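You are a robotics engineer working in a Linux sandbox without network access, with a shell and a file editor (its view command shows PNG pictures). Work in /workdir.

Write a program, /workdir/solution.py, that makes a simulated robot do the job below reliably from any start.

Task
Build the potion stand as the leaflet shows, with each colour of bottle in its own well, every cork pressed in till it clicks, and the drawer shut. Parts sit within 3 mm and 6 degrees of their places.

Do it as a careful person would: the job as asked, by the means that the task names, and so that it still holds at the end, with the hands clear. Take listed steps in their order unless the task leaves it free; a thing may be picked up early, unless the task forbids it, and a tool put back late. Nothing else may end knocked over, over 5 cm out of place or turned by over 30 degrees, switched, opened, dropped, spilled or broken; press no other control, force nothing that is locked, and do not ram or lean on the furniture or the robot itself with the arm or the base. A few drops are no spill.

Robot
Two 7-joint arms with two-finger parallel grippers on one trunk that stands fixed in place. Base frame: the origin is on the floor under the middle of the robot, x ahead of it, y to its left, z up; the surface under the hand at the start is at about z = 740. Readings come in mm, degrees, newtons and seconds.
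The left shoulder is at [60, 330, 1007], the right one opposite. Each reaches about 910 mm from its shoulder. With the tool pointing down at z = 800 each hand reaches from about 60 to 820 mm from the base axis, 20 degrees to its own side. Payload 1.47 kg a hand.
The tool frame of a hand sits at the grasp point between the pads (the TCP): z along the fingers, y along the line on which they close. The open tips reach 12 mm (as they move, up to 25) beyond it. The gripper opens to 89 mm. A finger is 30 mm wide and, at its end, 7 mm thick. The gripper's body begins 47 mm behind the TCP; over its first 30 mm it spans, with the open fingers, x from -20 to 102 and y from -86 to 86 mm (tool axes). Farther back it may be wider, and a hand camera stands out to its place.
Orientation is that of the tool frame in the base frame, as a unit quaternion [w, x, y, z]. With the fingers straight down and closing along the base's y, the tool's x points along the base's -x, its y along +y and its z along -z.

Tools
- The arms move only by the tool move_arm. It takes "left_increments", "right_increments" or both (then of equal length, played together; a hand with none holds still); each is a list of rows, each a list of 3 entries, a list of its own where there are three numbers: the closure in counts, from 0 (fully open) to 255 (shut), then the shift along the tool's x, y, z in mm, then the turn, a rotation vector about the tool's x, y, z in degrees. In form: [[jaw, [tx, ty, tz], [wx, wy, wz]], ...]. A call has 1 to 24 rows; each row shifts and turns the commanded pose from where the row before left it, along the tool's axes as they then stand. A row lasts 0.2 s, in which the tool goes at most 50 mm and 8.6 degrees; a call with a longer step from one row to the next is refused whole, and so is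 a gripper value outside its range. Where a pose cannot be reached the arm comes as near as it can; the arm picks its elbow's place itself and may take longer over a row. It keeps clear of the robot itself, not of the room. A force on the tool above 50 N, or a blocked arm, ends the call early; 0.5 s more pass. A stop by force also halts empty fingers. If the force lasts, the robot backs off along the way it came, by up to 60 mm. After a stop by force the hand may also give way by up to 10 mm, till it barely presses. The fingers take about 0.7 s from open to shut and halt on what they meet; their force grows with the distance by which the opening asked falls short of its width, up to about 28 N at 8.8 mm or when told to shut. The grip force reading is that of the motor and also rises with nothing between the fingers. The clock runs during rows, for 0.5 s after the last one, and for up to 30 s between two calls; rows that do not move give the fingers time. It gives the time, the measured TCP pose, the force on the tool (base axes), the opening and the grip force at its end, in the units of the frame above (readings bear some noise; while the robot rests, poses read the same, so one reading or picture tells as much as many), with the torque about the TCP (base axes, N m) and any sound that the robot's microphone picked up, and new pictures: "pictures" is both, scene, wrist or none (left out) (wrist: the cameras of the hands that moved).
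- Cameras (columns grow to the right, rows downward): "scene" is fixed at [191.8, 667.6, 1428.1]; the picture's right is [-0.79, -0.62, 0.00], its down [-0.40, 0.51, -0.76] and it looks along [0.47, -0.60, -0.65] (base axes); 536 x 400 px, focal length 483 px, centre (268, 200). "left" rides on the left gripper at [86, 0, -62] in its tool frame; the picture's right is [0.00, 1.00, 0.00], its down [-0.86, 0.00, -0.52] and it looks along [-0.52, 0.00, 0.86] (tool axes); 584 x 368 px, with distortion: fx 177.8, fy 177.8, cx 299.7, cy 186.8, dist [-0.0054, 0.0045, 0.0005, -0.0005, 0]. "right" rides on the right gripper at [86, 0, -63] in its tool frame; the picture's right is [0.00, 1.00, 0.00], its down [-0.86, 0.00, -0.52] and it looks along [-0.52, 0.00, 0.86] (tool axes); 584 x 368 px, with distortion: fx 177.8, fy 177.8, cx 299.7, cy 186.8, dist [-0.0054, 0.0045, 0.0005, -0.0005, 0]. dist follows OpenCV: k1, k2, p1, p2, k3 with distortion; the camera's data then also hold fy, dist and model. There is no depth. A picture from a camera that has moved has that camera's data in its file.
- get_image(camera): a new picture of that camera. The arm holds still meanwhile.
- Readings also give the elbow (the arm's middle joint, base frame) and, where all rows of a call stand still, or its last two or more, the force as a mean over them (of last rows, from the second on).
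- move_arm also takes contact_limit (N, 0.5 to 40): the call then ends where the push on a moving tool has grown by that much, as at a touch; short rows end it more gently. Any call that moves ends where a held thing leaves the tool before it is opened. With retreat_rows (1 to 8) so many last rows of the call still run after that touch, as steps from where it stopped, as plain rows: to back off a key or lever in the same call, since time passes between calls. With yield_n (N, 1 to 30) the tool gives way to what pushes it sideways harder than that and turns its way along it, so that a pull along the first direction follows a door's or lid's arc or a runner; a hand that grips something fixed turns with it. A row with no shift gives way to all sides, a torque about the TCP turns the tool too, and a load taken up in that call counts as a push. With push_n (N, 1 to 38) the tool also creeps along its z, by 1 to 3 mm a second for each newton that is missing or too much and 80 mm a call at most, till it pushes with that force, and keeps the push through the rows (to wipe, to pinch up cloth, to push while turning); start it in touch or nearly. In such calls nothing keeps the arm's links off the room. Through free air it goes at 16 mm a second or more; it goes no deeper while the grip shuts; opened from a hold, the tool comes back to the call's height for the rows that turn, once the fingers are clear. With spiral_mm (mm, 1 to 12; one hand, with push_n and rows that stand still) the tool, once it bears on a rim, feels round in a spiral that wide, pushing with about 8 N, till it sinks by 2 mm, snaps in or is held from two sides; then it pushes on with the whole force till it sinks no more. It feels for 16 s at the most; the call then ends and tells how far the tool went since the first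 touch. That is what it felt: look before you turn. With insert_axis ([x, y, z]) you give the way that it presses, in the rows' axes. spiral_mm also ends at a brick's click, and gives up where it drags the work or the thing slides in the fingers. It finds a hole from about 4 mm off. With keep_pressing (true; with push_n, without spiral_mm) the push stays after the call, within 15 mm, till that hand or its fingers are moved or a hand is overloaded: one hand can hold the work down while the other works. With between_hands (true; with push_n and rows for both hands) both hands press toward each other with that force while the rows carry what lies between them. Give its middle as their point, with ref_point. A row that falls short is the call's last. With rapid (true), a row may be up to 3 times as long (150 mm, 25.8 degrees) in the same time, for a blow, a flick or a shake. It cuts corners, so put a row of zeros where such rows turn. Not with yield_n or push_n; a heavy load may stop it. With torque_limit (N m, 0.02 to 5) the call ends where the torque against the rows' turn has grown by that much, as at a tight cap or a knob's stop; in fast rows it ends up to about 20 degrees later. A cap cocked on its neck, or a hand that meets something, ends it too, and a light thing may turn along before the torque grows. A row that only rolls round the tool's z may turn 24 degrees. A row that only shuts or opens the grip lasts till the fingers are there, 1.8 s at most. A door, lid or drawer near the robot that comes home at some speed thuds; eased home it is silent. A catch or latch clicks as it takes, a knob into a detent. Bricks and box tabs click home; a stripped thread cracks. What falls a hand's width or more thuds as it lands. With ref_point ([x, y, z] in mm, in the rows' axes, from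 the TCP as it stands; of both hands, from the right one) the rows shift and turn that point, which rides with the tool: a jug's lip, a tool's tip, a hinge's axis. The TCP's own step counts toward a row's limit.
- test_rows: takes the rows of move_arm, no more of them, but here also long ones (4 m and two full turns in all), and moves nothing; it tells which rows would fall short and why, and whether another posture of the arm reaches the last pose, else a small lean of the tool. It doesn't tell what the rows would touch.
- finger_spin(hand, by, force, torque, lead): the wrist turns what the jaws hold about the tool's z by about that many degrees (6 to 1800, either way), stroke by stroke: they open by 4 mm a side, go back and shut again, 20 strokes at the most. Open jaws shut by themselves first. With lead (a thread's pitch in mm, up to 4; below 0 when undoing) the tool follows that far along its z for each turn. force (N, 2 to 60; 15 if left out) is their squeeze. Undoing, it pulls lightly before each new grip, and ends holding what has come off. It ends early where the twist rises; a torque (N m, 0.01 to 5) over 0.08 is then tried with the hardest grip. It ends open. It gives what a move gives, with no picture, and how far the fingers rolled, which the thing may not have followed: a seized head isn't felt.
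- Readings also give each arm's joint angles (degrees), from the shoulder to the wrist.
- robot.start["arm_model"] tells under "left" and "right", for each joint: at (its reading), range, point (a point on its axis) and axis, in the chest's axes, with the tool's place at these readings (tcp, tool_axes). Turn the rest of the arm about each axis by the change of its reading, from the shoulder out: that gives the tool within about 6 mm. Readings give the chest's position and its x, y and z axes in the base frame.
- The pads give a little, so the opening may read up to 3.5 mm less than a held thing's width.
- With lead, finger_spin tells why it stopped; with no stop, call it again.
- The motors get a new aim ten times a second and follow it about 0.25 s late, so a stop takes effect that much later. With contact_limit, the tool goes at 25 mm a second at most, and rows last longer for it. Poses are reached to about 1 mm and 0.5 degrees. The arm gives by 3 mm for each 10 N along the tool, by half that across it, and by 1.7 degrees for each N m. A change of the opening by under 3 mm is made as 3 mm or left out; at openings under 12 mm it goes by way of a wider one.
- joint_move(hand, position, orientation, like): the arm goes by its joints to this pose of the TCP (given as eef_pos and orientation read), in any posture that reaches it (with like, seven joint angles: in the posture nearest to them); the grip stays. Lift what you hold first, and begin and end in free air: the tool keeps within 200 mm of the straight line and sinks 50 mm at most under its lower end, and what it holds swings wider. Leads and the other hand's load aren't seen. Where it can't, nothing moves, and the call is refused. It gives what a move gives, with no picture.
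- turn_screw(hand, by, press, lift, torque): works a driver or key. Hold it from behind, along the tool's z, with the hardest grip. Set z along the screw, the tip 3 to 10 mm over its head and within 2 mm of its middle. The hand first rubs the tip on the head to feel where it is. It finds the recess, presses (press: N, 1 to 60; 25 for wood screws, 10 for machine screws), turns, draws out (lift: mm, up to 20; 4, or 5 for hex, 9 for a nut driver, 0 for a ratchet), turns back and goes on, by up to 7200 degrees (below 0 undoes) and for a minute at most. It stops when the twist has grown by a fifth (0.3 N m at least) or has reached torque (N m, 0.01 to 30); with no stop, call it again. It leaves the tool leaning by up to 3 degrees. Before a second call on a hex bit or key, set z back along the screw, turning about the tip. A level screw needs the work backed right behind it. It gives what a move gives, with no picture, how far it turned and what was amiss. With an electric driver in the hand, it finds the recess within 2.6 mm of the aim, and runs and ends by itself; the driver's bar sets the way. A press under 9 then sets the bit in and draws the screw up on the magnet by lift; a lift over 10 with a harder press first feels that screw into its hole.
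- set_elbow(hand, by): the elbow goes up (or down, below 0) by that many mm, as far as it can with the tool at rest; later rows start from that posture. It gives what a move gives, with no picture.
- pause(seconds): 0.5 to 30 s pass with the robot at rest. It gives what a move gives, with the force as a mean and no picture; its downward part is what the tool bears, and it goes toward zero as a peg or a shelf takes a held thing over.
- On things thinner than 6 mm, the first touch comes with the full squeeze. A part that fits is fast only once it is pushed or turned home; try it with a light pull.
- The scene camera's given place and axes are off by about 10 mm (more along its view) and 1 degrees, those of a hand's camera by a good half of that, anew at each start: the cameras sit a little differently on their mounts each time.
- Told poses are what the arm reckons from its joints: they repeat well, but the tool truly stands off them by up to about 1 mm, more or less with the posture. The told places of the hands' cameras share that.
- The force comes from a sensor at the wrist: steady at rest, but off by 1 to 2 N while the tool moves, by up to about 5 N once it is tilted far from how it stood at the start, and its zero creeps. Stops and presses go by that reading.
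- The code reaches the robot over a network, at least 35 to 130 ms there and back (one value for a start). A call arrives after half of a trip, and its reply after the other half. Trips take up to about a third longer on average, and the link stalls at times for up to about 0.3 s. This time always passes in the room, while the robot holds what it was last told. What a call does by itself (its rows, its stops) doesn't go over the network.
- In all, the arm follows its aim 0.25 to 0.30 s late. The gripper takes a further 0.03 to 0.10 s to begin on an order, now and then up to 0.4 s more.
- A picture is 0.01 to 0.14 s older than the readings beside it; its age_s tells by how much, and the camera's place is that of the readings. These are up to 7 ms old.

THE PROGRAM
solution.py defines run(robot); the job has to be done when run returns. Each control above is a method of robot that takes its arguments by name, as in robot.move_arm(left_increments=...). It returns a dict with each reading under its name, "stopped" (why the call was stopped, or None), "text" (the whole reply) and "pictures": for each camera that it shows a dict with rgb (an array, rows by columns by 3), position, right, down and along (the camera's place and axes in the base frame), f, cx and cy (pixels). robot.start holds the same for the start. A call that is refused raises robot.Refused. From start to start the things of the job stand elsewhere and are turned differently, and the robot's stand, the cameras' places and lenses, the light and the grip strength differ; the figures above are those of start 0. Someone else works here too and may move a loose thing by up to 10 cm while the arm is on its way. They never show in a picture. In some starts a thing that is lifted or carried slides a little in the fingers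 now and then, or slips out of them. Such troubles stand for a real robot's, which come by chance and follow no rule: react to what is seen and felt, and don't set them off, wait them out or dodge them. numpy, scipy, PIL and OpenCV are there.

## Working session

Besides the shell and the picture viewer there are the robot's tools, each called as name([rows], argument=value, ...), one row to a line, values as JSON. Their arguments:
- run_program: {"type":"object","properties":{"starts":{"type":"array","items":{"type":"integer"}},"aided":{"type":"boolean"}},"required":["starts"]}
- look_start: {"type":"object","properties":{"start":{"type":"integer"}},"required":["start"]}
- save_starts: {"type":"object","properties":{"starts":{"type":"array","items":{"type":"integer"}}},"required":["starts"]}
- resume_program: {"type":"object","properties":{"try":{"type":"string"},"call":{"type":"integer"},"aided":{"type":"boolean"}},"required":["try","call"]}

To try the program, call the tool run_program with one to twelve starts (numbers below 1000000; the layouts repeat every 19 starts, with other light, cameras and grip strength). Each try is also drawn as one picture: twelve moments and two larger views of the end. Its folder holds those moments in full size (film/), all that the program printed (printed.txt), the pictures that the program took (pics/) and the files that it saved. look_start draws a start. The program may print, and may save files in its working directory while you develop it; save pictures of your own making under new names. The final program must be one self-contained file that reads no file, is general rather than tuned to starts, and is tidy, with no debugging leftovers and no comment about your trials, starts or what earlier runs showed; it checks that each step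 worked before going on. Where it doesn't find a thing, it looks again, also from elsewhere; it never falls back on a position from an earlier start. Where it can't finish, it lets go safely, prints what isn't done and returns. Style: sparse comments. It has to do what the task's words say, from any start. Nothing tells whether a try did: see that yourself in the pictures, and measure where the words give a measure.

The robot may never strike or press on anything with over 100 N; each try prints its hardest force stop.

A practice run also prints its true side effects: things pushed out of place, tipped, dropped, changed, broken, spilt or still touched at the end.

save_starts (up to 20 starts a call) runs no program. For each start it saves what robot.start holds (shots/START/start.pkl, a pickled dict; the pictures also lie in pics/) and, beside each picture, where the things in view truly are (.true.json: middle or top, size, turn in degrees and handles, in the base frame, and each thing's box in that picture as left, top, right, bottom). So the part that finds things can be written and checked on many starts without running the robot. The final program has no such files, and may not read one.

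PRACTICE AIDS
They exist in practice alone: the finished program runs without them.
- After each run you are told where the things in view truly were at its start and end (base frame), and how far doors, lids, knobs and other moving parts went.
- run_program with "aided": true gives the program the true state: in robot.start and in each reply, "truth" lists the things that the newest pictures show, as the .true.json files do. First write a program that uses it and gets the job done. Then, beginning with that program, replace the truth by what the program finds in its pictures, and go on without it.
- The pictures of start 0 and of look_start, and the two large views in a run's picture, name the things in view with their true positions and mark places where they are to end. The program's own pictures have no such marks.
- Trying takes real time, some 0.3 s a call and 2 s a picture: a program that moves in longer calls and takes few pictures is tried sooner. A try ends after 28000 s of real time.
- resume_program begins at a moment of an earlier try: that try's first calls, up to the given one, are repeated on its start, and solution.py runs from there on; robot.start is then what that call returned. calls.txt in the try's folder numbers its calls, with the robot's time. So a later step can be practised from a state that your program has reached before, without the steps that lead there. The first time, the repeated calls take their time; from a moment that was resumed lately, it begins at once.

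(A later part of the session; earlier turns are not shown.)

```bash
cd /workdir; cat src/80_build.py | sed -n 420,811p
```

```text
        hand.open(0)
        log("closed", hand.opening, grip.width, untwist(inv(goal) @ hand.pose), hand.force, *sound(hand))
        if not max(grip.width - 4, 0.3 * grip.width) < hand.opening < grip.width + 2.5:
            hand.open(stance.opening + 4)
            hand.line(goal @ shift(z=-45))
            self.lose(thing)
            raise Trouble(f"the fingers missed the {thing.name}")
        slip = untwist(inv(correction @ stance.at @ grip.pose) @ hand.pose) * (1, 0, 1, 0, 1, 0)
        thing.pose = hand.pose @ inv(grip.pose @ twist(slip))
        hand.take(thing, grip.seats)

    def hand_over(self, giver):
        """Passes the held part to the other hand; says whether there was a way."""
        thing, taker, hold = giver.load, self.other(giver), self.held_grip(giver)
        pairs = (meeting(giver, hold, taker, grip, self.board.pose[2, 3], self.obstacles([thing]))
                 for _, grip in self.takers(giver, hold, thing)[:5])
        give, take = next((pair for pair in pairs if pair), (None, None))
        if give is None:
            return False
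        log("hand over", tell(give), tell(take), take.grip.seats)
        self.approach(give, give.pose, give.q[0])
        self.stance = take
        taker.open(take.opening)
        self.travel(taker, take.off, take.q[1], may_park=False)
        fit = self.fit_part([self.look(h) for h in self.hands], thing, self.solids([thing]))
        log("held", fit.support, untwist(inv(thing.pose) @ fit.pose))
        if fit.support > 0.42:
            thing.pose, giver.grip = fit.pose, inv(giver.pose) @ fit.pose
        self.grasp(thing, take, thing.pose @ inv(take.at), giver.solid())
        self.release(give)
        return True

    @staticmethod
    def release(stance):
        hand = stance.hand
        hand.let_go()
        hand.open(max(stance.opening, hand.opening + 4))
        hand.go(hand.aimed @ shift(z=-45), 10)

    def set_down(self, stance):
        hand, thing = stance.hand, stance.hand.load
        log("set down", tell(stance), stance.at[:3, 3])
        goal = moved(stance.at @ inv(hand.grip), stance.rise * UP)
        self.approach(stance, moved(goal, stance.way), stance.q[2])
        hand.line(moved(goal, -3 * UP), 2.5, contact_limit=2.5)
        self.release(stance)
        thing.lost = True

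    def nudges(self, thing, way, spot=None):
        """Yields stances from which shut fingertips push a part's foot along a way, toward a spot or its middle."""
        boxes, obstacles, hull = thing.boxes(), self.obstacles([thing]), corners(thing.boxes())
        middle, foot = hull.mean(0), max(hull[:, 2].min(), self.height(hull.mean(0)))
        P = patch(span(middle[0], 110), span(middle[1], 110), 3, foot + 2)
        apart = point_gaps(P, boxes).min(1)
        square = point_gaps(P + np.outer(apart, unit(way)), boxes).min(1) < 0.2 * apart
        P = P[(apart > 3) & (apart < 14) & square]
        P = P[point_gaps(P, self.solids([thing])).min(1) > 5]
        aside = np.abs(np.cross(P - (middle if spot is None else spot), unit(way))[:, 2])
        P = P[np.argsort(aside)][:None if spot is None else (aside < 9).sum()]
        for p in P[::len(P) // 12 + 1]:
            touches = [t for t in TOUCHES if unit(t.pose[:2, 2]) @ unit(way[:2]) < -0.65
                       and box_gap(placed(joined(finger_boxes(0), PALM), frame(p) @ t.pose), boxes) > 2.5]
            stroke = way + unit(way) * point_gaps(p[None], boxes).min()
            options = [Stance(hand, t, frame(p), stroke, obstacles, [2]) for hand, t in product(self.hands, touches)]
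            _, stance = best_stance([s for s in options if s.cost < np.inf and s.hand.failed_near(s.pose) < 2])
            if stance:
                yield stance

    def rockings(self, thing):
        """Pushes that rock the sign on its arch where that lies against the leaflet, so that one end comes out."""
        back, ends = self.board.pose[:3, 0], carry(thing.pose, [(0, 71, 26), (0, -71, 26)])
        leaflet = self.board.boxes()[:1]
        if thing is self.sign and thing.pose[:3, 2] @ back > 0.95 and box_gap(thing.boxes(), leaflet) < 8:
            for play, end in sorted(zip(point_gaps(ends, leaflet).min(1), ends), key=lambda pair: pair[0]):
                yield from self.nudges(thing, (play + 2) * back, end) if 4 < play < 19 else ()

    def push_out(self, thing):
        """Pushes a part that no grip reaches toward free room; says if there was a way."""
        boxes, solids, believed = thing.boxes(), self.solids([thing]), thing.pose
        tight = box_gap(boxes, solids, 0) - 1

        def room(way):
            gaps = [box_gap(placed(boxes, frame(way * t)), solids, 36) - tight for t in (0.15, 0.4, 0.7, 1)]
            return gaps[-1] + 3 * min(0, *gaps) + min(0, carry(inv(self.board.pose), believed[:3, 3] + way)[0] + 170)

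        ways = [max([turn("z", a) @ (d, 0, 0) for d in (40, 28, 18, 10)], key=room) for a in range(0, 360, 15)]
        ways = sorted([way for way in ways if room(way) > room(0 * UP) + 3], key=room, reverse=True)
        stance = next(self.rockings(thing), None) or next((s for way in ways for s in self.nudges(thing, way)), None)
        if stance:
            hand = stance.hand
            log("push", thing.name, tell(stance), carry(inv(thing.pose), stance.at[:3, 3]), stance.way, room(stance.way))
            hand.open(0)
            self.approach(stance, stance.off, stance.q[1])
            self.confirm(thing, self.look(hand))
            thing.lost, thing.moves = True, thing.moves + 1
            hand.failures.append(stance.pose)
            start = moved(stance.pose, (thing.pose @ inv(believed) @ stance.at - stance.at)[:3, 3] * (1, 1, 0))
            if hand.line(moved(start, 2 * UP), 3, contact_limit=4):
                hand.line(moved(start, -4 * UP), 1, contact_limit=2)
                log("down", hand.pose[:3, 3] - start[:3, 3], hand.force, hand.stopped)
                hand.line(moved(hand.aimed, -0.8 * UP))
                hand.line(moved(hand.aimed, stance.way), 1.9, contact_limit=7)
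                log("slid", hand.pose[:3, 3] - start[:3, 3], hand.force, hand.stopped)
                hand.line(moved(hand.aimed, 4 * (UP - unit(stance.way))), 3)
            hand.go(hand.aimed @ shift(z=-45))
        return stance is not None

    def draw_stand(self, thing):
        """Draws the stand off by a post if a part lies in the narrow gap behind it; says if there was a way."""
        x, y, _ = carry(inv(self.base.pose), corners(thing.boxes()).mean(0))
        way = (carry(self.board.pose, (-41, -20 * np.sign(y), 0)) - self.base.pose[:3, 3]) * (1, 1, 0)
        if x < 45 or abs(y) > 150 or way @ self.board.pose[:3, 0] > -10 or self.base.moves > 2:
            return False
        drawn = placed(self.base.boxes(), frame(way))
        hindering = [t for t in self.loose() if t is not thing and box_gap(t.boxes(), drawn) < 4]
        if any(t.moves < 3 and self.move_aside(t) for t in hindering):
            return True
        _, stance = best_stance([Stance(hand, grip, side.pose, np.zeros(3), self.obstacles([side]), [20])
                                 for hand, grip, side in product(self.hands, POST_GRIPS, self.sides) if side.done])
        if stance:
            hand, post = stance.hand, inv(self.base.pose) @ stance.pose
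            log("draw", tell(stance), way)
            hand.open(stance.opening)
            self.approach(stance, stance.off, stance.q[1])
            self.find_stand([self.look(hand)])
            thing.lost, self.base.moves = True, self.base.moves + 1
            if gap(self.base.pose @ post, stance.pose)[0] < 10 and hand.line(self.base.pose @ post, contact_limit=4):
                hand.open(0)
                log("post", hand.opening, hand.force)
                hand.line(moved(hand.aimed, way), 1.9, contact_limit=12)
                log("pulled", hand.pose[:3, 3] - stance.pose[:3, 3], hand.force, hand.stopped, sound(hand))
                self.base.pose = moved(self.base.pose, (hand.pose - stance.pose)[:3, 3])
            self.release(stance)
            self.find_stand([self.look(hand)])
            log("drawn", (inv(self.board.pose) @ self.base.pose)[:3, 3], yaw_of(inv(self.board.pose) @ self.base.pose))
        return stance is not None

    def insert(self, stance):
        """Lines the held part up by eye, then feels for its seat with light touches."""
        hand, thing = stance.hand, stance.hand.load
        log("insert", tell(stance))
        variant, out, engaged = inv(self.goal(thing)[0]) @ stance.at, unit(stance.way), self.engagement(thing)

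        def final():
            return self.goal(thing)[0] @ variant @ inv(hand.grip)

        before = moved(final(), stance.way)
        higher = self.straight(hand, stance.q[2], before, moved(before, 15 * UP), hand.boxes(), stance.obstacles, 0)
        self.approach(stance, *((before, stance.q[2]) if higher is None else (moved(before, 15 * UP), higher)))
        idle = hand.force
        for attempt in range(6):
            if attempt % 2 == 0:
                self.watch(self.other(hand), thing, final(), afresh=attempt > 0)
            if not self.measure(thing):
                self.watch(self.other(hand), thing, final())
                self.measure(thing)
            for _ in range(3):
                hover = moved(final(), (engaged + 4) * out)
                distance, angle = gap(hand.pose, hover)
                if box_gap(placed(hand.boxes(), final()), self.around_seat(thing)) < -1:
                    raise Trouble(f"the {thing.name} has shifted too far in the fingers")
                if distance < 2.5 and angle < 1.5:
                    break
                if distance > 45:
                    raise Trouble("the stand has been moved")
                if distance > 8:
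                    hand.go(moved(hover, 7 * out), 5, contact_limit=6)
                hand.line(hover, 3, contact_limit=4)
                self.measure(thing)
            if self.feel(hand, final(), out, engaged, attempt, idle):
                if not self.measure(thing) or self.deep_enough(thing, inv(variant), out):
                    return
            hand.go(moved(hand.aimed, (engaged + 4 - (hand.aimed - final())[:3, 3] @ out) * out), 5)
        hand.seats = thing.shape is SIDE and not hand.failed_near(stance.pose)
        raise Trouble(f"the {thing.name} won't go in")

    def deep_enough(self, thing, variant, out):
        short = carry(thing.pose @ variant - self.goal(thing)[0], JOINTS[thing.shape]) @ out
        log("short", short)
        return short.max() < 3

    def feel(self, hand, goal, out, level, attempt, idle):
        """Light touches on a widening spiral. Each keeps the depth gained so far, and gives way to a sideways push."""
        thing, top = hand.load, level
        step = 0.22 + attempt * (0.14 if thing.shape in ROUND else 0.07)
        for k in range(6):
            radius, angle = step * np.sqrt(k), 2.4 * (k + 6 * attempt)
            a, b, c = radius * np.array([np.cos(angle), np.sin(angle), 0.5 * np.sin(2.2 * angle)])
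            nudge = (0, a, b / 2, 0, 0, 0) if thing is self.drawer else (a, b, 0, 0, 0, c)
            for _ in range(3):
                nudged = goal @ hand.grip @ twist(nudge) @ inv(hand.grip)
                hand.go(moved(nudged, (level + 3) * out))
                aside = np.cross(out, np.cross(hand.force - idle, out))
                log("aside", aside)
                if np.linalg.norm(aside) < 1.3:
                    break
                goal = moved(goal, np.clip(0.3 * aside, -0.8, 0.8))
            if hand.line(moved(nudged, 1.0 * out), 0.95, contact_limit=2 if thing is self.drawer else 3):
                hand.line(moved(nudged, (-5.5 if thing.shape is CORK else -1.5) * out), 1, contact_limit=5)
            log("peck", untwist(inv(self.goal(thing)[0]) @ thing.pose), hand.force - idle, bool(hand.stopped), *sound(hand))
            level = min(top, (hand.pose[:3, 3] - goal[:3, 3]) @ out)
            if level < -4:
                hand.seats = False
                hand.go(moved(goal, (top + 4) * out), 5)
                raise Trouble(f"the {thing.name} met nothing at its seat")
            if level < min(2.2, top - 1):
                return True
        return False

    def shove(self, thing, out, room):
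        """Pushes a part home with the shut fingers; says if it clicked, and if it stood too high to be pushed."""
        target, obstacles = self.target(thing), self.around_seat(thing)
        options = [s for hand, grip in product(self.hands, PUSHES[thing.shape])
                   for s in stances(hand, grip, thing.shape, target, room * out, obstacles, [2])]
        _, stance = best_stance(options, 4)
        if stance is None:
            raise Trouble(f"no way to push the {thing.name}")
        hand, clicks, high = stance.hand, stance.hand.clicks, False
        log("shove", tell(stance))
        hand.open(0)
        self.approach(stance, moved(stance.pose, room * out), stance.q[2])
        if thing is self.drawer:
            hand.line(moved(stance.pose, -0.7 * out), 2, contact_limit=10)
            log("pushed", hand.pose[:3, 3] - stance.pose[:3, 3], hand.force, hand.stopped, sound(hand))
        elif not hand.line(moved(stance.pose, -6 * out), 2, contact_limit=3):
            log("touch", hand.pose[:3, 3] - stance.pose[:3, 3], hand.force, sound(hand))
            high = gap(hand.pose, stance.pose)[0] > 7
            if not high:
                hand.press(-out, 46)
        hand.go(moved(stance.pose, 12 * out))
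        hand.go(hand.aimed @ shift(z=-35))
        hand.open(30)
        return hand.clicks > clicks, high

    # -------------------------------------------------------------- the steps

    def move_aside(self, thing):
        detour = self.detour(thing)
        if detour:
            self.pick(thing, detour.pick)
            self.set_down(detour.put)
            thing.moves += 1
        return detour is not None

    @staticmethod
    def held_grip(hand):
        return Grip(inv(hand.grip) @ shift(z=tip_reach(hand.width)), hand.width, 0, hand.seats)

    def carry_on(self, hand):
        """Seats the held part; if this grip won't do for that, hands it over or sets it down."""
        thing = hand.load
        _, put = best_stance(stances(hand, self.held_grip(hand), thing.shape, *self.goal(thing),
                                     self.around_seat(thing), (9, 4)))
        if put and hand.seats:
            self.seat(thing, put)
        elif thing.shape in ROUND:
            self.put_away(hand)
        elif not self.hand_over(hand):
            self.seat(thing, put) if put else self.put_away(hand)

    def fetch(self, thing):
        """Picks a loose part up, or first moves what hinders that."""
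        hindering = self.in_the_way(thing) + (self.shut_in() if thing.shape not in ROUND else [])
        for other in hindering:
            if other.moves < 3 and (self.move_aside(other) or (other.shape is CORK and self.push_out(other))):
                return
        plan = self.plan(thing)
        if plan.pick:
            self.pick(thing, plan.pick)
            self.seat(thing, plan.put)
            return
        if (thing.shape in ROUND or (thing is self.drawer and thing.pose[2, 2] > 0.95)) and self.move_aside(thing):
            return
        stance = None if thing.shape in ROUND else self.relay(thing)
        if stance:
            self.pick(thing, stance)
        elif not self.draw_stand(thing) and (thing.shape is BOTTLE or not self.push_out(thing)):
            gaps = {t: box_gap(t.boxes(), thing.boxes(), 60) for t in self.loose() if t is not thing and t.moves < 3}
            if not any(self.move_aside(t) for t in sorted(gaps, key=gaps.get)[:2] if gaps[t] < 60):
                thing.lost, thing.tries = True, thing.tries + 6
                raise Trouble(f"no grip for the {thing.name}")

    def advance(self, thing):
        """Takes a part one stage nearer to its seat."""
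        holder = next((h for h in self.hands if h.load), None)
        if holder:
            return self.carry_on(holder) if holder.load is thing else self.put_away(holder)
        if thing.placed:
            return self.settle(thing)
        if thing.shape is CORK:
            self.choose_cork(thing)
        missing = next((t for t in self.parts if t.lost and t.pose is not None), thing)
        if missing.lost:
            return self.seek(missing)
        thing.placed = self.sits(thing)
        return self.settle(thing) if thing.placed else self.fetch(thing)

    def choose_cork(self, cork):
        """Any cork fits any bottle: takes the handiest of those that lie about."""
        corks = [c for c in self.loose() if c.shape is CORK]
        if corks:
            best = min(corks, key=lambda c: min(self.plan(cork, c.pose, [c]).cost,
                                                99 - any(self.picks(c, self.obstacles([c])))))
            cork.pose, cork.lost, best.pose, best.lost = best.pose, best.lost, cork.pose, cork.lost

    def put_away(self, hand):
        """Sets the held part down as it rests best, or else just as it is held."""
        thing, obstacles = hand.load, self.obstacles([hand.load])
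        places, lowest = list(self.free_places(thing)), corners(thing.boxes()).min(0)[2]
        height = self.board.pose[2, 3] + 0.5 + thing.pose[2, 3] - lowest
        as_held = [frame((*poses[0][:2, 3], height), thing.pose[:3, :3]) for poses in places]
        twins = [spin("z", a) for a in range(0, 360, 30 if thing.shape in ROUND else 360)]
        groups = [[pose @ twin for pose in poses for twin in twins] for poses in places] + [as_held]
        for rises, poses in product(((0, 1.5, 4), (10, 25)), groups):
            options = [Stance(hand, self.held_grip(hand), at, 30 * UP, obstacles, (9, 4), rises) for at in poses]
            _, stance = best_stance(options)
            if stance:
                return self.set_down(stance)
        raise Trouble(f"no place to set the {thing.name} down")

    def seat(self, thing, stance):
        self.insert(stance)
        self.release(stance)
        thing.pose, thing.placed = self.goal(thing)[0], True

    def sits(self, thing):
        error = untwist(inv(self.target(thing)) @ thing.pose)
        log("sits", thing.name, error)
        return np.linalg.norm(error[:3]) < 2.2 and np.linalg.norm(error[3:5]) < 5

    def settle(self, thing):
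        """Pushes a part home where it needs that, and checks that it sits.

        A cork whose head seems to sit, but which is felt too high, stands upside down on the neck."""
        if thing is self.drawer:
            self.shove(thing, -self.base.pose[:3, 0], 36)
        clicked, high = self.shove(thing, UP, 14) if thing.shape is CORK else (False, False)
        if clicked:
            thing.pose, thing.done = self.target(thing), True
            return
        for hand in None, *self.hands:
            if hand:
                self.watch(hand, thing)
            seen = self.measure(thing)
            if seen and self.sits(thing):
                if high:
                    thing.pose = thing.pose @ shift(z=12.5) @ OVER
                    break
                thing.done = thing.shape is not CORK
                thing.tries += 4 * (not thing.done)
                return
        thing.placed, thing.lost = seen and thing is self.drawer, not seen
        raise Trouble(f"the {thing.name} doesn't sit right")

    def finish(self, thing):
        while not thing.done and thing.tries < 30 and all(host.done for host in thing.hosts):
            thing.tries, self.stance = thing.tries + 1, None
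            try:
                self.advance(thing)
            except Exception as trouble:
                print(trouble)
                log("TROUBLE", trouble, type(trouble) is not Trouble and _tb.format_exc())
                thing.tries += 1
                if self.stance:
                    self.stance.hand.failures.append(self.stance.pose)

    def build(self):
        self.get_bearings()
        self.take_stock()
        for thing in self.parts:
            self.finish(thing)

    def leave(self):
        """Sets down what the hands hold, at worst on whatever is under them, and takes them clear."""
        for way, hand in product((self.put_away, self.put_away, Hand.lower), self.hands):
            if hand.load:
                with suppress(Trouble):
                    way(hand)
        if not self.board.lost:
            self.park(*self.hands, *self.hands)


def run(robot):
    builder = Builder(robot)
    try:
        builder.build()
    except Trouble as trouble:
        print(trouble)
    finally:
        builder.leave()
    undone = [thing.name for thing in builder.parts if not thing.done]
    print("Not in place: " + ", ".join(undone) if undone else "The potion stand is built.")
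```

```bash
cd /workdir; awk '/\[33[0-9] /{f=1} f' runs/058_start128/trace.txt | cut -c1-220 | sed -n 60,200p
```

```text
[534 859s] TROUBLE the right hand didn't get to its place (out of reach) False
[534 859s] hand over r tilt68 az121 cam0.9 room8.0 +9 l tilt82 az-146 cam-0.8 room8.0 +12 False
[534 859s] roam right False False
[540 870s] roam right True 4
[555 890s]   part [81  0  0  0  0  0  0  0]
[555 890s] held 0.82 [ 0.5 -1.6  0.6  0.1  0.3  0.4]
[558 895s] closed 29.2 26 [-0.2  0.7 -0.2  0.1 -0.   0.2] [-0.4 -0.5  0. ]
[560 897s] TROUBLE the fingers missed the sign False
[560 897s] hand over r tilt68 az122 cam0.9 room8.0 +9 l tilt82 az-146 cam-0.8 room8.0 +12 False
[565 901s]   part [81  0  0  0  0  0  0  0]
[565 901s] held 0.82 [ 0.  -0.5 -0.2  0.  -0.1 -0.1]
[568 905s] closed 29.2 26 [ 0.4  0.4  0.3 -0.2 -0.3  0.3] [-0.5 -0.4  0.1]
[570 907s] TROUBLE the fingers missed the sign False
[570 907s] hand over r tilt41 az119 cam0.4 room8.0 +9 l tilt55 az-101 cam-0.2 room8.0 +12 False
[570 907s] roam right False False
[576 916s] REFUSED right 2 [ 14.5  15.1   2.1 111.6 -37.3   9.7 -68.6] [ 17.1  22.1   1.  104.  -86.6 -30.  -33.4]
[586 928s]   part [86  0  0  0  0  0  0  0]
[586 928s] held 0.87 [0.3 0.6 0.2 0.4 0.2 0. ]
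[589 931s] closed 29.2 26 [ 0.  -0.2  0.3 -0.2  0.   0.4] [-0.9 -0.8  1.3]
[591 933s] TROUBLE the fingers missed the sign False
[591 933s] hand over r tilt70 az133 cam-0.1 room8.0 +9 l tilt23 az-68 cam-0.2 room8.0 +12 False
[596 940s] REFUSED right 2 [ 18.2  23.5   0.3 101.6 -87.5 -27.3  -6.9] [ 17.7  17.3  -0.4 107.4 -39.   14.9 -15.8]
[608 955s]   part [74  0  0  0  0  0  0  0]
[608 955s] held 0.75 [-0.3  0.5 -0.7 -0.  -0.3 -0.2]
[611 959s] closed 38.2 38.1 [ 0.4 -0.4  0.4 -0.2 -0.  -0.4] [-0.4  0.7 -0.2]
[613 962s] hand over l tilt83 az-82 cam-1.0 room8.0 +9 r tilt97 az98 cam1.0 room8.0 +12 False
[613 962s] roam left False False
[625 979s]   part [64 63 64 64 64 64 32 32]
[625 979s] held 0.32 [  0.7 -14.5   0.7   0.3  -0.3  -6.4]
[628 984s] closed 38.9 40.2 [ 0.5 -0.2  0.1  0.1 -0.1 -0.3] [-1.7  0.5  0.6]
[630 987s] hand over r tilt97 az98 cam1.0 room8.0 +9 l tilt83 az-82 cam-1.0 room8.0 +12 False
[635 990s]   part [57 57 56 57 57 49 30 28]
[635 990s] held 0.57 [-0.8 -0.7  0.4 -0.5  0.1 -0.3]
[638 995s] closed 37.4 38.1 [ 0.3  0.1  0.1 -0.2  0.  -0.4] [-0.2  0.7 -0.8]
[640 998s] hand over l tilt83 az-82 cam-1.0 room8.0 +9 r tilt97 az98 cam1.0 room8.0 +12 False
[645 1001s]   part [62 62 61 61 61 61 33 31]
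[645 1001s] held 0.62 [ 1.5 -1.  -0.6 -0.9  0.6  0.5]
[648 1006s] closed 38.9 40.2 [-0.3 -0.3  0.3 -0.2 -0.   0.2] [-1.2  0.4 -0.1]
[650 1009s] hand over r tilt97 az98 cam1.0 room8.0 +9 l tilt83 az-82 cam-1.0 room8.0 +12 False
[655 1012s]   part [63 62 63 63 55 65 31 31]
[655 1012s] held 0.63 [-0.7  0.6  0.2  0.  -0.6 -0.6]
[658 1017s] closed 37.4 38.1 [ 0.4  0.4  0.  -0.   0.1 -0. ] [-1.   1.2 -0.7]
[660 1020s] hand over l tilt83 az-82 cam-1.0 room8.0 +9 r tilt97 az98 cam1.0 room8.0 +12 False
[665 1023s]   part [65 65 65 65 65 37 33 33]
[665 1023s] held 0.66 [ 1.  -0.6 -0.1 -0.9 -0.5  0.8]
[668 1028s] closed 38.9 40.2 [ 0.4 -0.5  0.7  0.1  0.1  0.1] [-0.8 -0.6  0. ]
[670 1031s] hand over r tilt97 az98 cam1.0 room8.0 +9 l tilt83 az-82 cam-1.0 room8.0 +12 False
[675 1034s]   part [58 58 58 58 58 28 28 27]
[675 1034s] held 0.58 [-0.5  0.2  0.6 -0.1 -0.  -1.2]
[678 1039s] closed 37.4 38.1 [ 0.4  0.3 -0.1 -0.1 -0.2 -0.2] [-0.6  0.1 -0.7]
[680 1042s] hand over l tilt83 az-82 cam-1.0 room8.0 +9 r tilt97 az98 cam1.0 room8.0 +12 False
[685 1045s]   part [61 62 62 62 62 38 34 33]
[685 1045s] held 0.61 [ 0.4 -0.3 -0.3 -0.8  1.3 -0. ]
[688 1050s] closed 38.9 40.2 [ 0.5 -0.3 -0.   0.1 -0.2 -0.1] [-1.6 -0.2  0.1]
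[690 1053s] hand over r tilt97 az98 cam1.0 room8.0 +9 l tilt83 az-82 cam-1.0 room8.0 +12 False
[695 1056s]   part [67 67 67 67 59 55 28 30]
[695 1056s] held 0.68 [-1.   1.4  0.6  0.1 -0.5  0.4]
[698 1062s] closed 37.4 38.1 [ 0.1  0.1 -0.3 -0.1  0.2 -0.2] [-0.8  0.8 -0.6]
[700 1064s] hand over l tilt83 az-82 cam-1.0 room8.0 +9 r tilt97 az98 cam1.0 room8.0 +12 False
[705 1068s]   part [66 66 66 66 66 34 35 33]
[705 1068s] held 0.34 [ 1.2 -7.8 -0.   0.  -0.2 -2.7]
[708 1073s] closed 38.9 40.2 [-0.3 -0.5 -0.1  0.2  0.   0.1] [-2.9 -1.   0.6]
[710 1076s] set down r tilt0 az-0 cam0.0 room1.4 +9 [456.9 -57.7 747.8]
```

```bash
cd /workdir; cat src/40_kit.py; awk '/\[33[0-9] /{f=1} f' runs/058_start128/trace.txt | cut -c1-200 | sed -n 1,60p
```

```text
# ---------------------------------------------------------------- the kit and the gripper, in mm
# Each part's frame is upright as in the finished stand: x to the back, y to the left.

XZ = frame(R=[[1, 0, 0], [0, 0, -1], [0, 1, 0]])
YZ = frame(R=[[0, 0, 1], [1, 0, 0], [0, 1, 0]])
HOLE = (0, 1, 1)
TABLE_HEIGHT = 740.0
MAT_THICKNESS = 6.0
MAT_SPAN = (-200, 320), (-360, 360)
BASE_THICKNESS = 13.6


def span(middle, half):
    return middle - half, middle + half


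def make_board():
    """The mat with the leaflet and the holders; the origin is on the mat, under the base's place."""
    leaflet = shift(122.2, 0, 5.3) @ spin("y", 30)
    s = Shape(box((0, 4), span(0, 210), (-3, 296), leaflet), box((122, 300), span(0, 210), (0, 4)))
    s.rim(rectangle((-198.6, 318.5), span(0, 358.7)), 0)
    s.rim(rectangle(span(0, 210), (0, 294))[::-1], 0, -1, T=leaflet @ YZ)
    for y in (-135, 135):
        s.prism(rectangle(span(30, 56.2), span(y, 9.2)), (0, 19.5))
        s.boxes = joined(s.boxes, box(span(30, 56.2), span(y, 9.2), (0, 19.5)))
    for x, y in ((-145, 80), (-145, 140), (-152, 245), (-145, 300), (-90, 290)):
        s.rim(rectangle(span(x, 11), span(y, 11)), 6, 1, HOLE)
        s.rim(rectangle(span(x, 5), span(y, 5))[::-1], 6, 1, HOLE)
        walls = [box((5, 11), span(0, 11), (0, 6), shift(x, y) @ spin("z", a)) for a in range(0, 360, 90)]
        s.boxes = joined(s.boxes, *walls)
    for k in (-1, 1):
        rails = [box(span(x, 25), span(45 * k - 260, 5), (0, 13)) for x in (-145, -70)]
        s.boxes = joined(s.boxes, *rails, box(span(80, 8), span(36 * k - 255, 7), (0, 10)))
    return s


def make_base():
    s = Shape(box(span(0, 60), span(0, 85), (-BASE_THICKNESS, 0)), box((-3.5, 1), span(0, 50), (0, 8)))
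    s.prism(rectangle(span(0, 60), span(0, 85)), (-13.3, 0), (0, -1, 0))
    for y, x in product((-62, 62), (span(-30, 7.35), span(32, 13.3))):
        s.rim(rectangle(x, span(y, 3.3))[::-1], 0, 1, HOLE)
    return s


def make_side():
    blocks = [((-50, 50), (0, 34)), ((-37, -23), (-7.5, 5)), ((19, 45), (-7.5, 5)), ((-35, -21), (0, 46)),
              ((-6, 50), (0, 74)), ((7, 21), (0, 86)), ((35, 50), (0, 148)), ((35, 41), (0, 160)),
              ((44, 50), (0, 160))]
    s = Shape(*[box(x, (-3, 3), z) for x, z in blocks])
    s.prism([(-49.8, 0), (-36.9, 0), (-36.9, -7.5), (-23.1, -7.5), (-23.1, 0), (19, 0), (19, -7.5), (45, -7.5),
             (45, 0), (49.8, 0), (49.8, 159.9), (44.4, 159.9), (44.4, 147.8), (40.6, 147.8), (40.6, 159.9),
             (35.2, 159.9), (35.2, 73.8), (20.8, 73.8), (20.8, 85.8), (7.2, 85.8), (7.2, 73.8), (-5.7, 73.8),
             (-5.7, 33.7), (-21.2, 33.7), (-21.2, 45.8), (-34.8, 45.8), (-34.8, 33.7), (-49.8, 33.7)],
            (-2.85, 2.85), T=XZ)
    return s


def make_shelf(wells):
    s = Shape(box(span(0, 19), span(0, 75), (0, 10)))
    s.prism(rectangle(span(0, 19.1), span(0, 75)), (0.6, 10), (0, 0, 1))
    for y in (-62, 62):
        s.rim(rectangle(span(0, 7.2), span(y, 3.15))[::-1], 10, 1, HOLE)
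    for y in wells:
        s.rim(circle(0, y, 12.42)[::-1], 10, 1, HOLE)
    return s


def make_sign():
    blocks = [((-75, 75), (10, 26)), ((-58, 58), (0, 26)), ((-75, -66), (0, 26)), ((66, 75), (0, 26)),
              ((-34, 34), (0, 34.5)), ((-14, 14), (0, 39.5))]
    s = Shape(*[box((-1.5, 1.5), y, z) for y, z in blocks])
    notches = [p for y in (-62, 62) for p in ((y - 3.4, 0), (y - 3.4, 9.9), (y + 3.4, 9.9), (y + 3.4, 0))]
    arch = [(y, np.sqrt(108 ** 2 - y * y) - 67.8) for y in np.linspace(53.6, -53.6, 13)]
    s.prism([(-74.9, 0), *notches, (74.9, 0), (74.9, 26), *arch, (-74.9, 26)], (-1.5, 1.5), T=YZ)
    return s


def make_drawer():
    x, y, z, knob = span(0, 23), span(0, 58.3), (0, 32), shift(-23, 0, 16.2) @ spin("y", -90)
    walls = [b for k in (-1, 1) for b in (box(span(21 * k, 2), y, z), box(x, span(56.3 * k, 2), z))]
    s = Shape(box(x, y, (0, 3)), *walls, drum(5.7, (5.6, 13.7), knob))
    s.prism(rectangle(span(0, 22.9), span(0, 58.15)), (0, 31.7))
    s.rim(rectangle(span(0, 22.9), span(0, 58.15)), 4.2, 0)
    s.rim(rectangle(span(0, 19.05), span(0, 54.3))[::-1], 31.7, 1, (0, 0, 1))
    s.lathe([(0, 5.6), (6.15, 5.6), (6.15, 13.7), (0, 13.7)], T=knob, n=16)
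    return s


def make_bottle():
    s = Shape(drum(11.2, (0, 28)), drum(9.3, (0, 32)), drum(7.1, (0, 45.5)))
    s.lathe([(0, 0.6), (11.6, 0.6), (11.6, 26.9), (10.85, 30.1), (7.6, 34.7), (7.6, 45.5), (4.75, 45.5),
             (4.75, 45.4)], [(11.6, 16.2), (11.6, 21.7)])
    return s


def make_cork():
    s = Shape(drum(7.0, (0, 12.6)), drum(4.4, (-8.2, 1)))
    s.lathe([(0, -8.2), (3.5, -8.2), (4.6, -6.7), (4.6, 0), (7.3, 0), (7.3, 12.5), (0, 12.5)])
    return s


BOARD, BASE, SIDE, SIGN = make_board(), make_base(), make_side(), make_sign()
DRAWER, BOTTLE, CORK = make_drawer(), make_bottle(), make_cork()
LOWER_SHELF, UPPER_SHELF = make_shelf((-36, 0, 36)), make_shelf((-20, 20))
ROUND, SHELVES = (BOTTLE, CORK), (LOWER_SHELF, UPPER_SHELF)


def tip_reach(opening):
    return np.sqrt(55 ** 2 - (opening / 2 - 9) ** 2) - 30.04


def finger_edges(opening):
    s = Shape()
    for k in (-1, 1):
        T = shift(0, k * opening / 2, tip_reach(opening)) @ np.diag([1.0, k, 1, 1])
        dark = (1, -1, 0)
        s.edge((15.15, 2.5, -2.03), (15.15, 5, -2.03), (1, 0, 0), (0, 0, 1), dark, T, 0.6)
        if opening > 30:
            s.edge((-15.3, 0.23, -38), (-15.3, 0.23, -5), (0, -1, 0), (-1, 0, 0), dark, T)
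            s.edge((-10, 0.18, -1.07), (10, 0.18, -1.07), (0, -1, 0), (0, 0, 1), dark, T)
        else:
            s.edge((7.94, 9, -11.9), (7.94, 11.5, -11.9), (1, 0, 0), (0, 0, 1), dark, T, 0.6)
        if opening < 60:
            s.edge((17.75, 6.02, -12), (17.75, 6.02, -4), (1, 0, 0), (0, 1, 0), dark, T, 2)
            s.edge((10.66, 12.5, -36), (10.66, 12.5, -18), (1, 0, 0), (0, 1, 0), dark, T, 2)
    return s


@cache
def finger_boxes(opening, narrowest=None):
    """The fingers and their links, swept from one opening to a narrower one."""
    narrowest = opening if narrowest is None else narrowest
    a, b = narrowest / 2, opening / 2
    near, far = sorted((tip_reach(opening), tip_reach(narrowest)))
    steps = (15.3, 7, 45, 0), (11, 13, 45, 12), (19, 27, 65, 38), (19, 44, 100, 52), (19, 51, 100, 64)
    return joined(*[box(span(0, x), (k * a, k * min(b + out, 86)), (near - back, far - front))
                    for k in (-1, 1) for x, out, back, front in steps])


PALM = joined(box(span(0, 29), span(0, 52), (-95, -42)), box(span(0, 38), span(0, 46), (-185, -95)))
WRIST = joined(PALM, box(span(0, 40), span(0, 40), (-290, -185)), box((-58, -30), span(0, 16), (-117, -78)),
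               box((70, 111), span(0, 17), (-97, -55)), box((35, 85), span(0, 12), (-122, -85)))
[334 487s] DROP [37.3 19.6  8. ] -16.0
[337 492s] TROUBLE the sign slipped out of the right hand False
[337 492s] roam left True 3
[337 492s] watch 2.47 [ 49.6  24.2   0.  137.   63.1 -44.4 -20.6]
[337 492s] roam left True 3
[344 508s] watch 2.31 [  9.3  46.4  -0.   61.8  50.3  95.4 -26.8]
[351 518s] stand 0.77 1322 [-0.2 -0.3  0.3  0.  -0.1 -0. ]
[351 518s]   part [21 33 35]
[351 518s] measure 0.36 237 [-2.2 -2.  12.5  1.5  2.5  3.8]
[371 545s] hunt [684.9 110.3 746.4] [1.  0.1 0. ] 0.77 149.94 48.46
[371 545s] levelled [-0.7 -0.  -0.  -0.   1.5 -0.2] 0.77 0.75 -2.93
[371 545s] found sign [684.6 110.1 747.1] [1.  0.1 0. ] 0.75
[371 545s] sits sign [  41.9   20.6 -150.3   -1.5   90.1    1.5]
[371 545s] draw l tilt0 az82 cam-0.0 room8.0 +20 [-39.9 -21.3  -0. ]
[379 575s] stand 0.79 581 [ 0.1  0.4  0.4 -0.  -0.   0.1]
[381 578s] post 14.8 [-0.3  0.3  0. ]
[382 584s] pulled [-38.7 -19.5   0.9] [2.5 1.2 1.5] None []
[385 586s] stand 0.82 605 [1.2 0.8 0.2 0.  0.  0.6]
[385 586s] drawn [-38.4 -17.2  13.8] 0.75
[409 619s] hunt [683.6 108.1 747.5] [1.  0.1 0. ] 0.86 433.55 178.62
[409 619s] levelled [ 0.3  0.  -0.   0.   0.9  0.2] 0.86 0.85 -2.66
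[409 619s] found sign [683.7 108.1 747.4] [1.  0.1 0. ] 0.85
[409 619s] sits sign [  79.7   34.  -150.1   -1.1   90.     1. ]
[409 619s] push sign l tilt5 az180 cam0.0 room2.0 +2 [ -0.5 -69.5  -5.6] [16.5  0.5 -0. ] -1.96
[410 636s] roam left False False
[410 636s] roam left True 5
[419 649s] confirm 0.87 86 [-0.3 -0.4  0.2  0.  -0.2 -0.1]
[421 655s] down [ 1.2  0.1 -2.1] [-0.9  0.   0.5] stopped in row 6 (left hand): the force on the tool changed by as much as was asked; the commanded pose now lies on the row's line, as far along as th
[423 658s] slid [11.3  1.7 -2.3] [-0.9  0.9  1.3] stopped in row 8 (left hand): the force on the tool changed by as much as was asked; the commanded pose now lies on the row's line, as far along as th
[451 698s] hunt [684.7 106.9 747.5] [1.  0.2 0. ] 0.82 419.93 154.3
[451 698s] levelled [-0.3 -0.  -0.  -0.  -2.3  0.3] 0.82 0.8 -3.84
[451 698s] found sign [684.8 107.  747.3] [1.  0.2 0. ] 0.8
[451 698s] sits sign [  80.8   32.7 -150.2   -6.8   89.8    6.7]
[451 698s] pick sign l tilt0 az62 cam-0.0 room1.2 +5
[456 726s] confirm 0.88 77 [-0.5  0.3  0.2  0.1 -0.1 -0.2]
[461 733s] closed 0.0 26 [ 0.9 -0.1 -2.8  0.2  0.1  0.1] [-1.2 -0.1  2.9]
[463 735s] TROUBLE the fingers missed the sign False
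[468 741s] roam left False False
[468 741s] roam left True 3
[486 767s] hunt [684.3 107.4 747.3] [1.  0.1 0. ] 0.86 439.7 179.86
[486 767s] levelled [ 0.1  0.  -0.   0.   1.8  0.2] 0.86 0.86 -3.4
[486 767s] found sign [684.3 107.4 747.3] [1.  0.1 0. ] 0.86
[486 767s] sits sign [  80.3   33.2 -150.1   -4.2   89.9    4.2]
[486 767s] pick sign l tilt0 az75 cam0.0 room1.0 +5
[495 798s] confirm 0.87 100 [-0.3  0.1  0.   0.2  0.  -0.1]
[500 806s] closed 28.1 26 [-0.   0.5  1.8  0.2 -0.2 -0. ] [-0.7  0.2  2.7]
[501 808s] hand over l tilt26 az-94 cam-0.3 room8.0 +9 r tilt71 az131 cam0.3 room8.0 +12 True
[501 808s] roam left False False
[501 808s] roam left True 4
[513 826s]   part [59 60 61 59 63 40 33 27]
[513 826s] held 0.64 [ 1.3  0.6 -2.9  2.3 -0.2  0.2]
[516 830s] closed 3.2 3 [ 0.7 -0.2 -0.2  0.3 -0.  -0.3] [-1.9  1.   0.3]
[518 833s] insert r tilt0 az94 cam-0.0 room8.0 +9
[518 833s] roam right False False
[521 838s] roam right True 3
[526 845s] watch 3.7 [ -5.3  28.4  -0.  128.  -85.8 -68.5 114.9]
[533 857s] stand 0.79 1279 [ 0.9  1.1  0.8  0.  -0.   0.2]
[533 857s]   part [47 46 71 73 70 56 56 48]
[533 857s] measure 0.71 125 [ 2.6  0.7  9.3 -1.  -8.7 -0.2]
[534 859s] TROUBLE the right hand didn't get to its place (out of reach) False
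```

```bash
cd /workdir; cat src/75_plan.py
```

```text
# ---------------------------------------------------------------- choosing grips

class Grip:
    """A way to hold a part: the fingertips' frame in the part's, the width there, and how little it is liked."""

    def __init__(self, tips, width, cost, seats):
        self.pose, self.width, self.cost, self.seats = tips @ shift(z=-tip_reach(width)), width, cost, seats

    def swept(self, hand, spare):
        """The room that a hand takes in coming and going, in the part's frame."""
        return joined(*[placed(hand.boxes(self.width + spare, self.width), self.pose @ shift(z=-d)) for d in (0, 45)])


def grips(point, heading, pitch, width, cost=0.0, seats=True, swivel=0):
    """A grip, with the camera to either side. Those that can't seat a part serve to set it down elsewhere."""
    tips = shift(*point) @ aim(heading, pitch)
    return [Grip(tips @ spin("z", swivel + a), width, cost, seats) for a in (0, 180)]


def cork_grips(pitch, cost):
    """The finger's corner stays just off the top that the cork lies on, and its end crosses the head's underside."""
    x = min(0.0, 5.6 - 15 * np.cos(np.radians(pitch))) if pitch > 25 else 0.0
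    return grips((x, 0, 1.0 + x * np.tan(np.radians(pitch))), 0, pitch, 14.6, cost)


def askew(shape, heading, pitch, aside, depth):
    """Grips on a lying cork or bottle from any side; it is held aside of the pads' middle, at some depth."""
    T = shift(z=4) @ spin("x", heading)
    across = carry(inv(T), corners(shape.boxes))[:, 1]
    tips = T @ shift(y=(across.min() + across.max()) / 2) @ aim(0, 90 - pitch) @ shift(aside, 0, depth)
    return [Grip(tips @ spin("z", a), np.ptp(across), 3 + pitch / 30, False) for a in (0, 180)]


def side_on(point, depth, heading, width, swivel, cost=0.0):
    """Grips from two opposite faces, the tips going to some depth past a point; for parts that have fallen over."""
    return [g for a in (heading, heading + 180)
            for g in grips(carry(frame(point) @ spin("z", a), (depth, 0, 0)), a, 90, width, cost, False, swivel)]


def leaning(grip, angle):
    """A grip turned about its closing line, so that the fingers' corners come to its point."""
    tips = grip.pose @ shift(z=tip_reach(grip.width)) @ spin("y", angle) @ shift(x=15 * np.sign(angle))
    return Grip(tips, grip.width, grip.cost + abs(angle) / 4, False)


SHELF_GRIPS = ([g for z, pitch in product((-4.5, 1.5), (0, -15, 15, -30, 30))
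                for g in grips((0, 0, z), 90, pitch, 38.2, abs(pitch) / 30 + 0.4 * (z > 0))]
               + [g for y, pitch in ((0, 0), (22, 0), (22, 15)) for g in grips((0, y, 3), 90, pitch, 38.2, 2)]
               + [g for y in (-45, 45) for g in side_on((0, y, 5.3), 5, 0, 9.4, 90)]
               + [g for y, (z, pitch) in product((25, 45, 62), ((1, 0), (9.5, 180)))
                  for g in grips((0, y, z), 90, pitch, 38.2, abs(y - 45) / 40, seats=False)])
GRIPS = {
    SIDE: [g for x, z, pitch, cost in ((6, 54.5, 25, 0), (10, 52, 40, 0.5), (12, 52, 55, 1), (-20, 19, 50, 3))
           for g in grips((x, 0, z), 0, pitch, 5.7, cost)] + grips((42.5, 0, 128), 0, 0, 5.7, 1, seats=False)
    + side_on((22, 0, 54), 3.3, 90, 55.5, 0) + side_on((-30, 0, 19.15), 3.3, 90, 53.3, 90, 0.5)
    + side_on((42.5, 0, 108), 3.3, 90, 14.6, 0) + side_on((42.5, 0, 135), 3.3, 90, 14.6, 0, 1),
    LOWER_SHELF: SHELF_GRIPS,
    UPPER_SHELF: SHELF_GRIPS,
    SIGN: [g for y, pitch in product((0, -20, 20), range(-60, 61, 12))
           for g in grips((0, y, 16), 90, pitch, 3, abs(pitch) / 50 + abs(y) / 40)]
    + [g for y, pitch in ((-40, 24), (40, -24)) for g in grips((0, y, 14), 90, pitch, 3, 1.5)]
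    + [leaning(g, angle) for k, angle in product((-1, 1), (0, -14, 14))
       for y, width in ((8, 40.2), (22, 40), (36, 38.1), (70 if angle else 75, 26))
       for g in side_on((0, k * y, width / 2), 2.1, 0, width, 90, y / 75)],
    DRAWER: [g for y, z, pitch in product((-25, 25), (7.5, 14), (0, -15, 15)) if z > 10 or not pitch
             for g in grips((-21, y, z), 90, pitch, 3.8, abs(pitch) / 30 + z / 4)]
    + [g for y in (-36, 36) for g in side_on((0, y, 15.85), 0, 0, 31.7, 90)
       + grips((0, y, 16), 90, 180, 45.8, seats=False) + grips((0, y, 14), 90, 0, 45.8, 0.5, seats=False)
       + grips((21, y, 14), 90, 0, 3.8, 1, seats=False)]
    + [g for y, k in product((-56.3, 56.3), (-1, 0, 1)) for g in grips((4 * k, y, 22), 0, 25 * k, 3.8, 3, seats=False)],
    BOTTLE: [g for pitch, cost in ((0, 0.2), (20, 0), (45, 0.3), (60, 0.8))
             for g in grips((0, 0, 18 + pitch / 25), 0, pitch, 23.2, cost)]
    + grips((9, 0, 24), 0, 90, 23.2, 2) + grips((4.5, 0, 16), 0, 90, 23.2, 3, seats=False),
    CORK: [g for pitch, cost in ((0, 0), (20, 0), (35, 0.4), (45, 0), (60, 0.3)) for g in cork_grips(pitch, cost)]
    + grips((5.6, 0, 16.5), 0, 90, 14.6, 2.0)
    + [g for z in (10, 4.5) for g in grips((-8, 0, z), 0, 180, 14.6, 1.0, seats=False)]
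    + grips((5.6, 0, 6), 0, 90, 14.6, seats=False)
    + [g for y in (-9, 9) for g in grips((5.6, y, 2.15), 0, 90, 20.7, 1.0, seats=False, swivel=90)],
}
GRIPS = {shape: [g for g in found if box_gap(placed(WRIST, g.pose), shape.boxes) > 3] for shape, found in GRIPS.items()}
ASKEW = {CORK: [g for heading, hold in product(range(0, 360, 20), ((0, 8, 5.6), (25, 10.9, 4.1), (45, 11.2, 3.9)))
                for g in askew(CORK, heading, *hold)],
         BOTTLE: [g for heading, hold in product((90, 270), ((0, 0, 9), (0, 8, 9), (25, 6, 6.5), (45, 8, 6.5)))
                  for g in askew(BOTTLE, heading, *hold)]}
TOUCHES = [Grip(aim(heading, pitch) @ shift(x=-edge) @ spin("z", a), 0, pitch / 30, False)
           for heading, pitch in product(range(0, 360, 20), (5, 18, 32))
           for a, edge in ((0, 15), (180, 15), (90, 7), (270, 7))]
POST_GRIPS = [g for pitch in (0, -20, 20) for g in grips((42.5, 0, 126), 90, pitch, 14.6, abs(pitch) / 20, False)]
PUSHES = {
    DRAWER: [g for a in (20, 35, 50) for g in
             grips(carry(shift(-36.7, 0, 16.2) @ aim(0, a), (15, 0, 0)), 0, a, 0, abs(a - 35) / 30)],
    CORK: [g for a in (0, 12, 24, 36) for g in
           grips(carry(shift(z=12.5) @ aim(0, a), (-14.5 * (a > 0), 0, 0)), 0, a, 0, a / 20)],
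}


def alike(shape, pose):
    """The poses in which a part is the same as in this one, as far as a grip can use them."""
    if shape in ROUND and abs(pose[2, 2]) < 0.7:
        axis = unit(pose[:3, 2] * (1, 1, abs(pose[2, 2]) > 0.1))
        y = unit(np.cross(UP, axis))
        return [frame(pose[:3, 3], np.c_[np.cross(y, axis), y, axis])]
    step = 20 if shape in ROUND else 180 if shape in SHELVES else 360
    return [pose @ spin("z", a) for a in range(0, 360, step)]


class Stance:
    """A hand on a part at some place: the loaded hand comes or goes along way, the open one along its fingers."""

    def __init__(self, hand, grip, at, way, obstacles, spares, rises=(0,)):
        self.hand, self.grip, self.at, self.way, self.obstacles = hand, grip, at, way, obstacles
        self.cost = np.inf
        reach = np.linalg.norm(carry(at @ grip.pose, (0, 0, -279)) - hand.chain.points[0])
        for rise, spare in product(rises, spares) if 200 < reach < 735 else ():
            self.pose, self.opening = moved(at @ grip.pose, rise * UP), grip.width + spare
            self.room = box_gap(placed(hand.boxes(self.opening, grip.width), self.pose), obstacles, 8)
            if self.room > 0.9:
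                self.off, self.rise = self.pose @ shift(z=-45), rise
                self.cost = grip.cost / 2 + abs(reach - 480) / 250 + 0.5 / self.room + 4 / spare + rise / 3
                self.cost += (12 - box_gap(placed(WRIST, self.pose), obstacles, 12)) / 6
                self.cost += 1.5 * hand.failed_near(self.pose) + self.blind()
                break

    def blind(self):
        """Whether something stands between the hand's camera and its fingertips."""
        eye = carry(self.pose, self.hand.camera[:3, 3])
        sight = carry(self.pose, (0, 0, tip_reach(self.grip.width))) - eye
        return bool(first_hit(eye, unit(sight)[None], self.obstacles)[0] < np.linalg.norm(sight))

    @cached_property
    def q(self):
        """Joint angles on the part, off it with open fingers, and along the way with the load; or None."""
        hand, margin = self.hand, min(self.room, 2) - 0.5
        for q in hand.chain.postures(self.pose)[:3]:
            ends = [World.straight(hand, q, self.pose, end, hand.boxes(opening), self.obstacles, margin)
                    for end, opening in ((self.off, self.opening), (moved(self.pose, self.way), self.grip.width))]
            if hand.chain.strain(q) < 3.5 and not any(end is None for end in ends):
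                return q, *ends
        return None

    @property
    def strain(self):
        return self.hand.chain.strain(self.q).max()


def stances(hand, grip, shape, pose, *rest):
    """A grip's stances on a part, the best first; a shelf is rather not turned end for end."""
    found = [Stance(hand, grip, at, *rest) for at in alike(shape, pose)]
    if shape in SHELVES:
        found[1].cost += 3
    return sorted([s for s in found if s.cost < np.inf], key=lambda s: s.cost)


def pick_ups(hand, grip, shape, pose, obstacles):
    return stances(hand, grip, shape, pose, 26 * UP, obstacles, (16, 9, 5), (0, 1, 2.2))


def best_stance(options, enough=2):
    """The easiest of the first few stances that the arm can really take, with its cost."""
    able = islice((s for s in sorted(options, key=lambda s: s.cost) if s.cost < np.inf and s.q is not None), enough)
    return min([(s.cost + s.strain / 2, s) for s in able], key=lambda c: c[0], default=(np.inf, None))


class Transfer:
    """The best hand and grip to take a part from one pose to another; pick is None if there is none."""

    def __init__(self, holds, shape, start, goal, way, before, after):
        options = []
        for hand, grip in holds:
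            picks = pick_ups(hand, grip, shape, start, before)
            puts = stances(hand, grip, shape, goal, way, after, (9, 4)) if picks else []
            if puts:
                options.append((picks[0].cost + puts[0].cost, picks, puts))
        self.pick, self.put, self.cost = None, None, np.inf
        for least, picks, puts in sorted(options, key=lambda o: o[0]):
            if least < self.cost - 0.6:
                cost, pick = best_stance(picks[:8])
                more, put = best_stance(puts[:8] if pick else [])
                if cost + more < self.cost:
                    self.cost, self.pick, self.put = cost + more, pick, put


def meeting(giver, hold, taker, grip, ground, obstacles):
    """The easiest stances of two hands on the same part in free air between the arms, or None."""
    turns, middle = Rotation.random(400, 0).as_matrix(), (hold.pose + grip.pose)[:3, 3] / 2
    places = [giver.chain.points[0] * (1, 0, 0) + (x, 0, ground + z) for x in (290, 380) for z in (200, 290)]
    poses = np.array([frame(p - R @ middle, R) for p in places for R in turns])
    awkward = poses[:, 2, 3] / 3
    for hand, g in (giver, hold), (taker, grip):
        wrist, shoulder = (poses @ g.pose @ shift(z=-279))[:, :3, 3], hand.chain.points[0]
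        awkward = awkward + np.abs(np.linalg.norm(wrist - shoulder, axis=1) - 430)
        awkward += 2 * np.maximum(0, 120 - wrist[:, 1] * np.sign(shoulder[1]))
        awkward += 2 * np.maximum(0, ground + 260 - wrist[:, 2])

    def pairs():
        for at in poses[np.argsort(awkward)[:80]]:
            give = Stance(giver, hold, at, np.zeros(3), obstacles, [9])
            take = Stance(taker, grip, at, np.zeros(3), obstacles, [12])
            if (give.cost + take.cost < np.inf and give.q is not None and take.q is not None
                    and World.clearance(taker, np.array(take.q), taker.boxes(take.opening), giver.solid(give.q[0])) > 4
                    and World.clearance(giver, give.q[0], placed(giver.load.shape.boxes, giver.grip), obstacles) > 20):
                yield give, take

    return min(islice(pairs(), 4), key=lambda pair: sum(s.cost + s.strain for s in pair), default=None)
```

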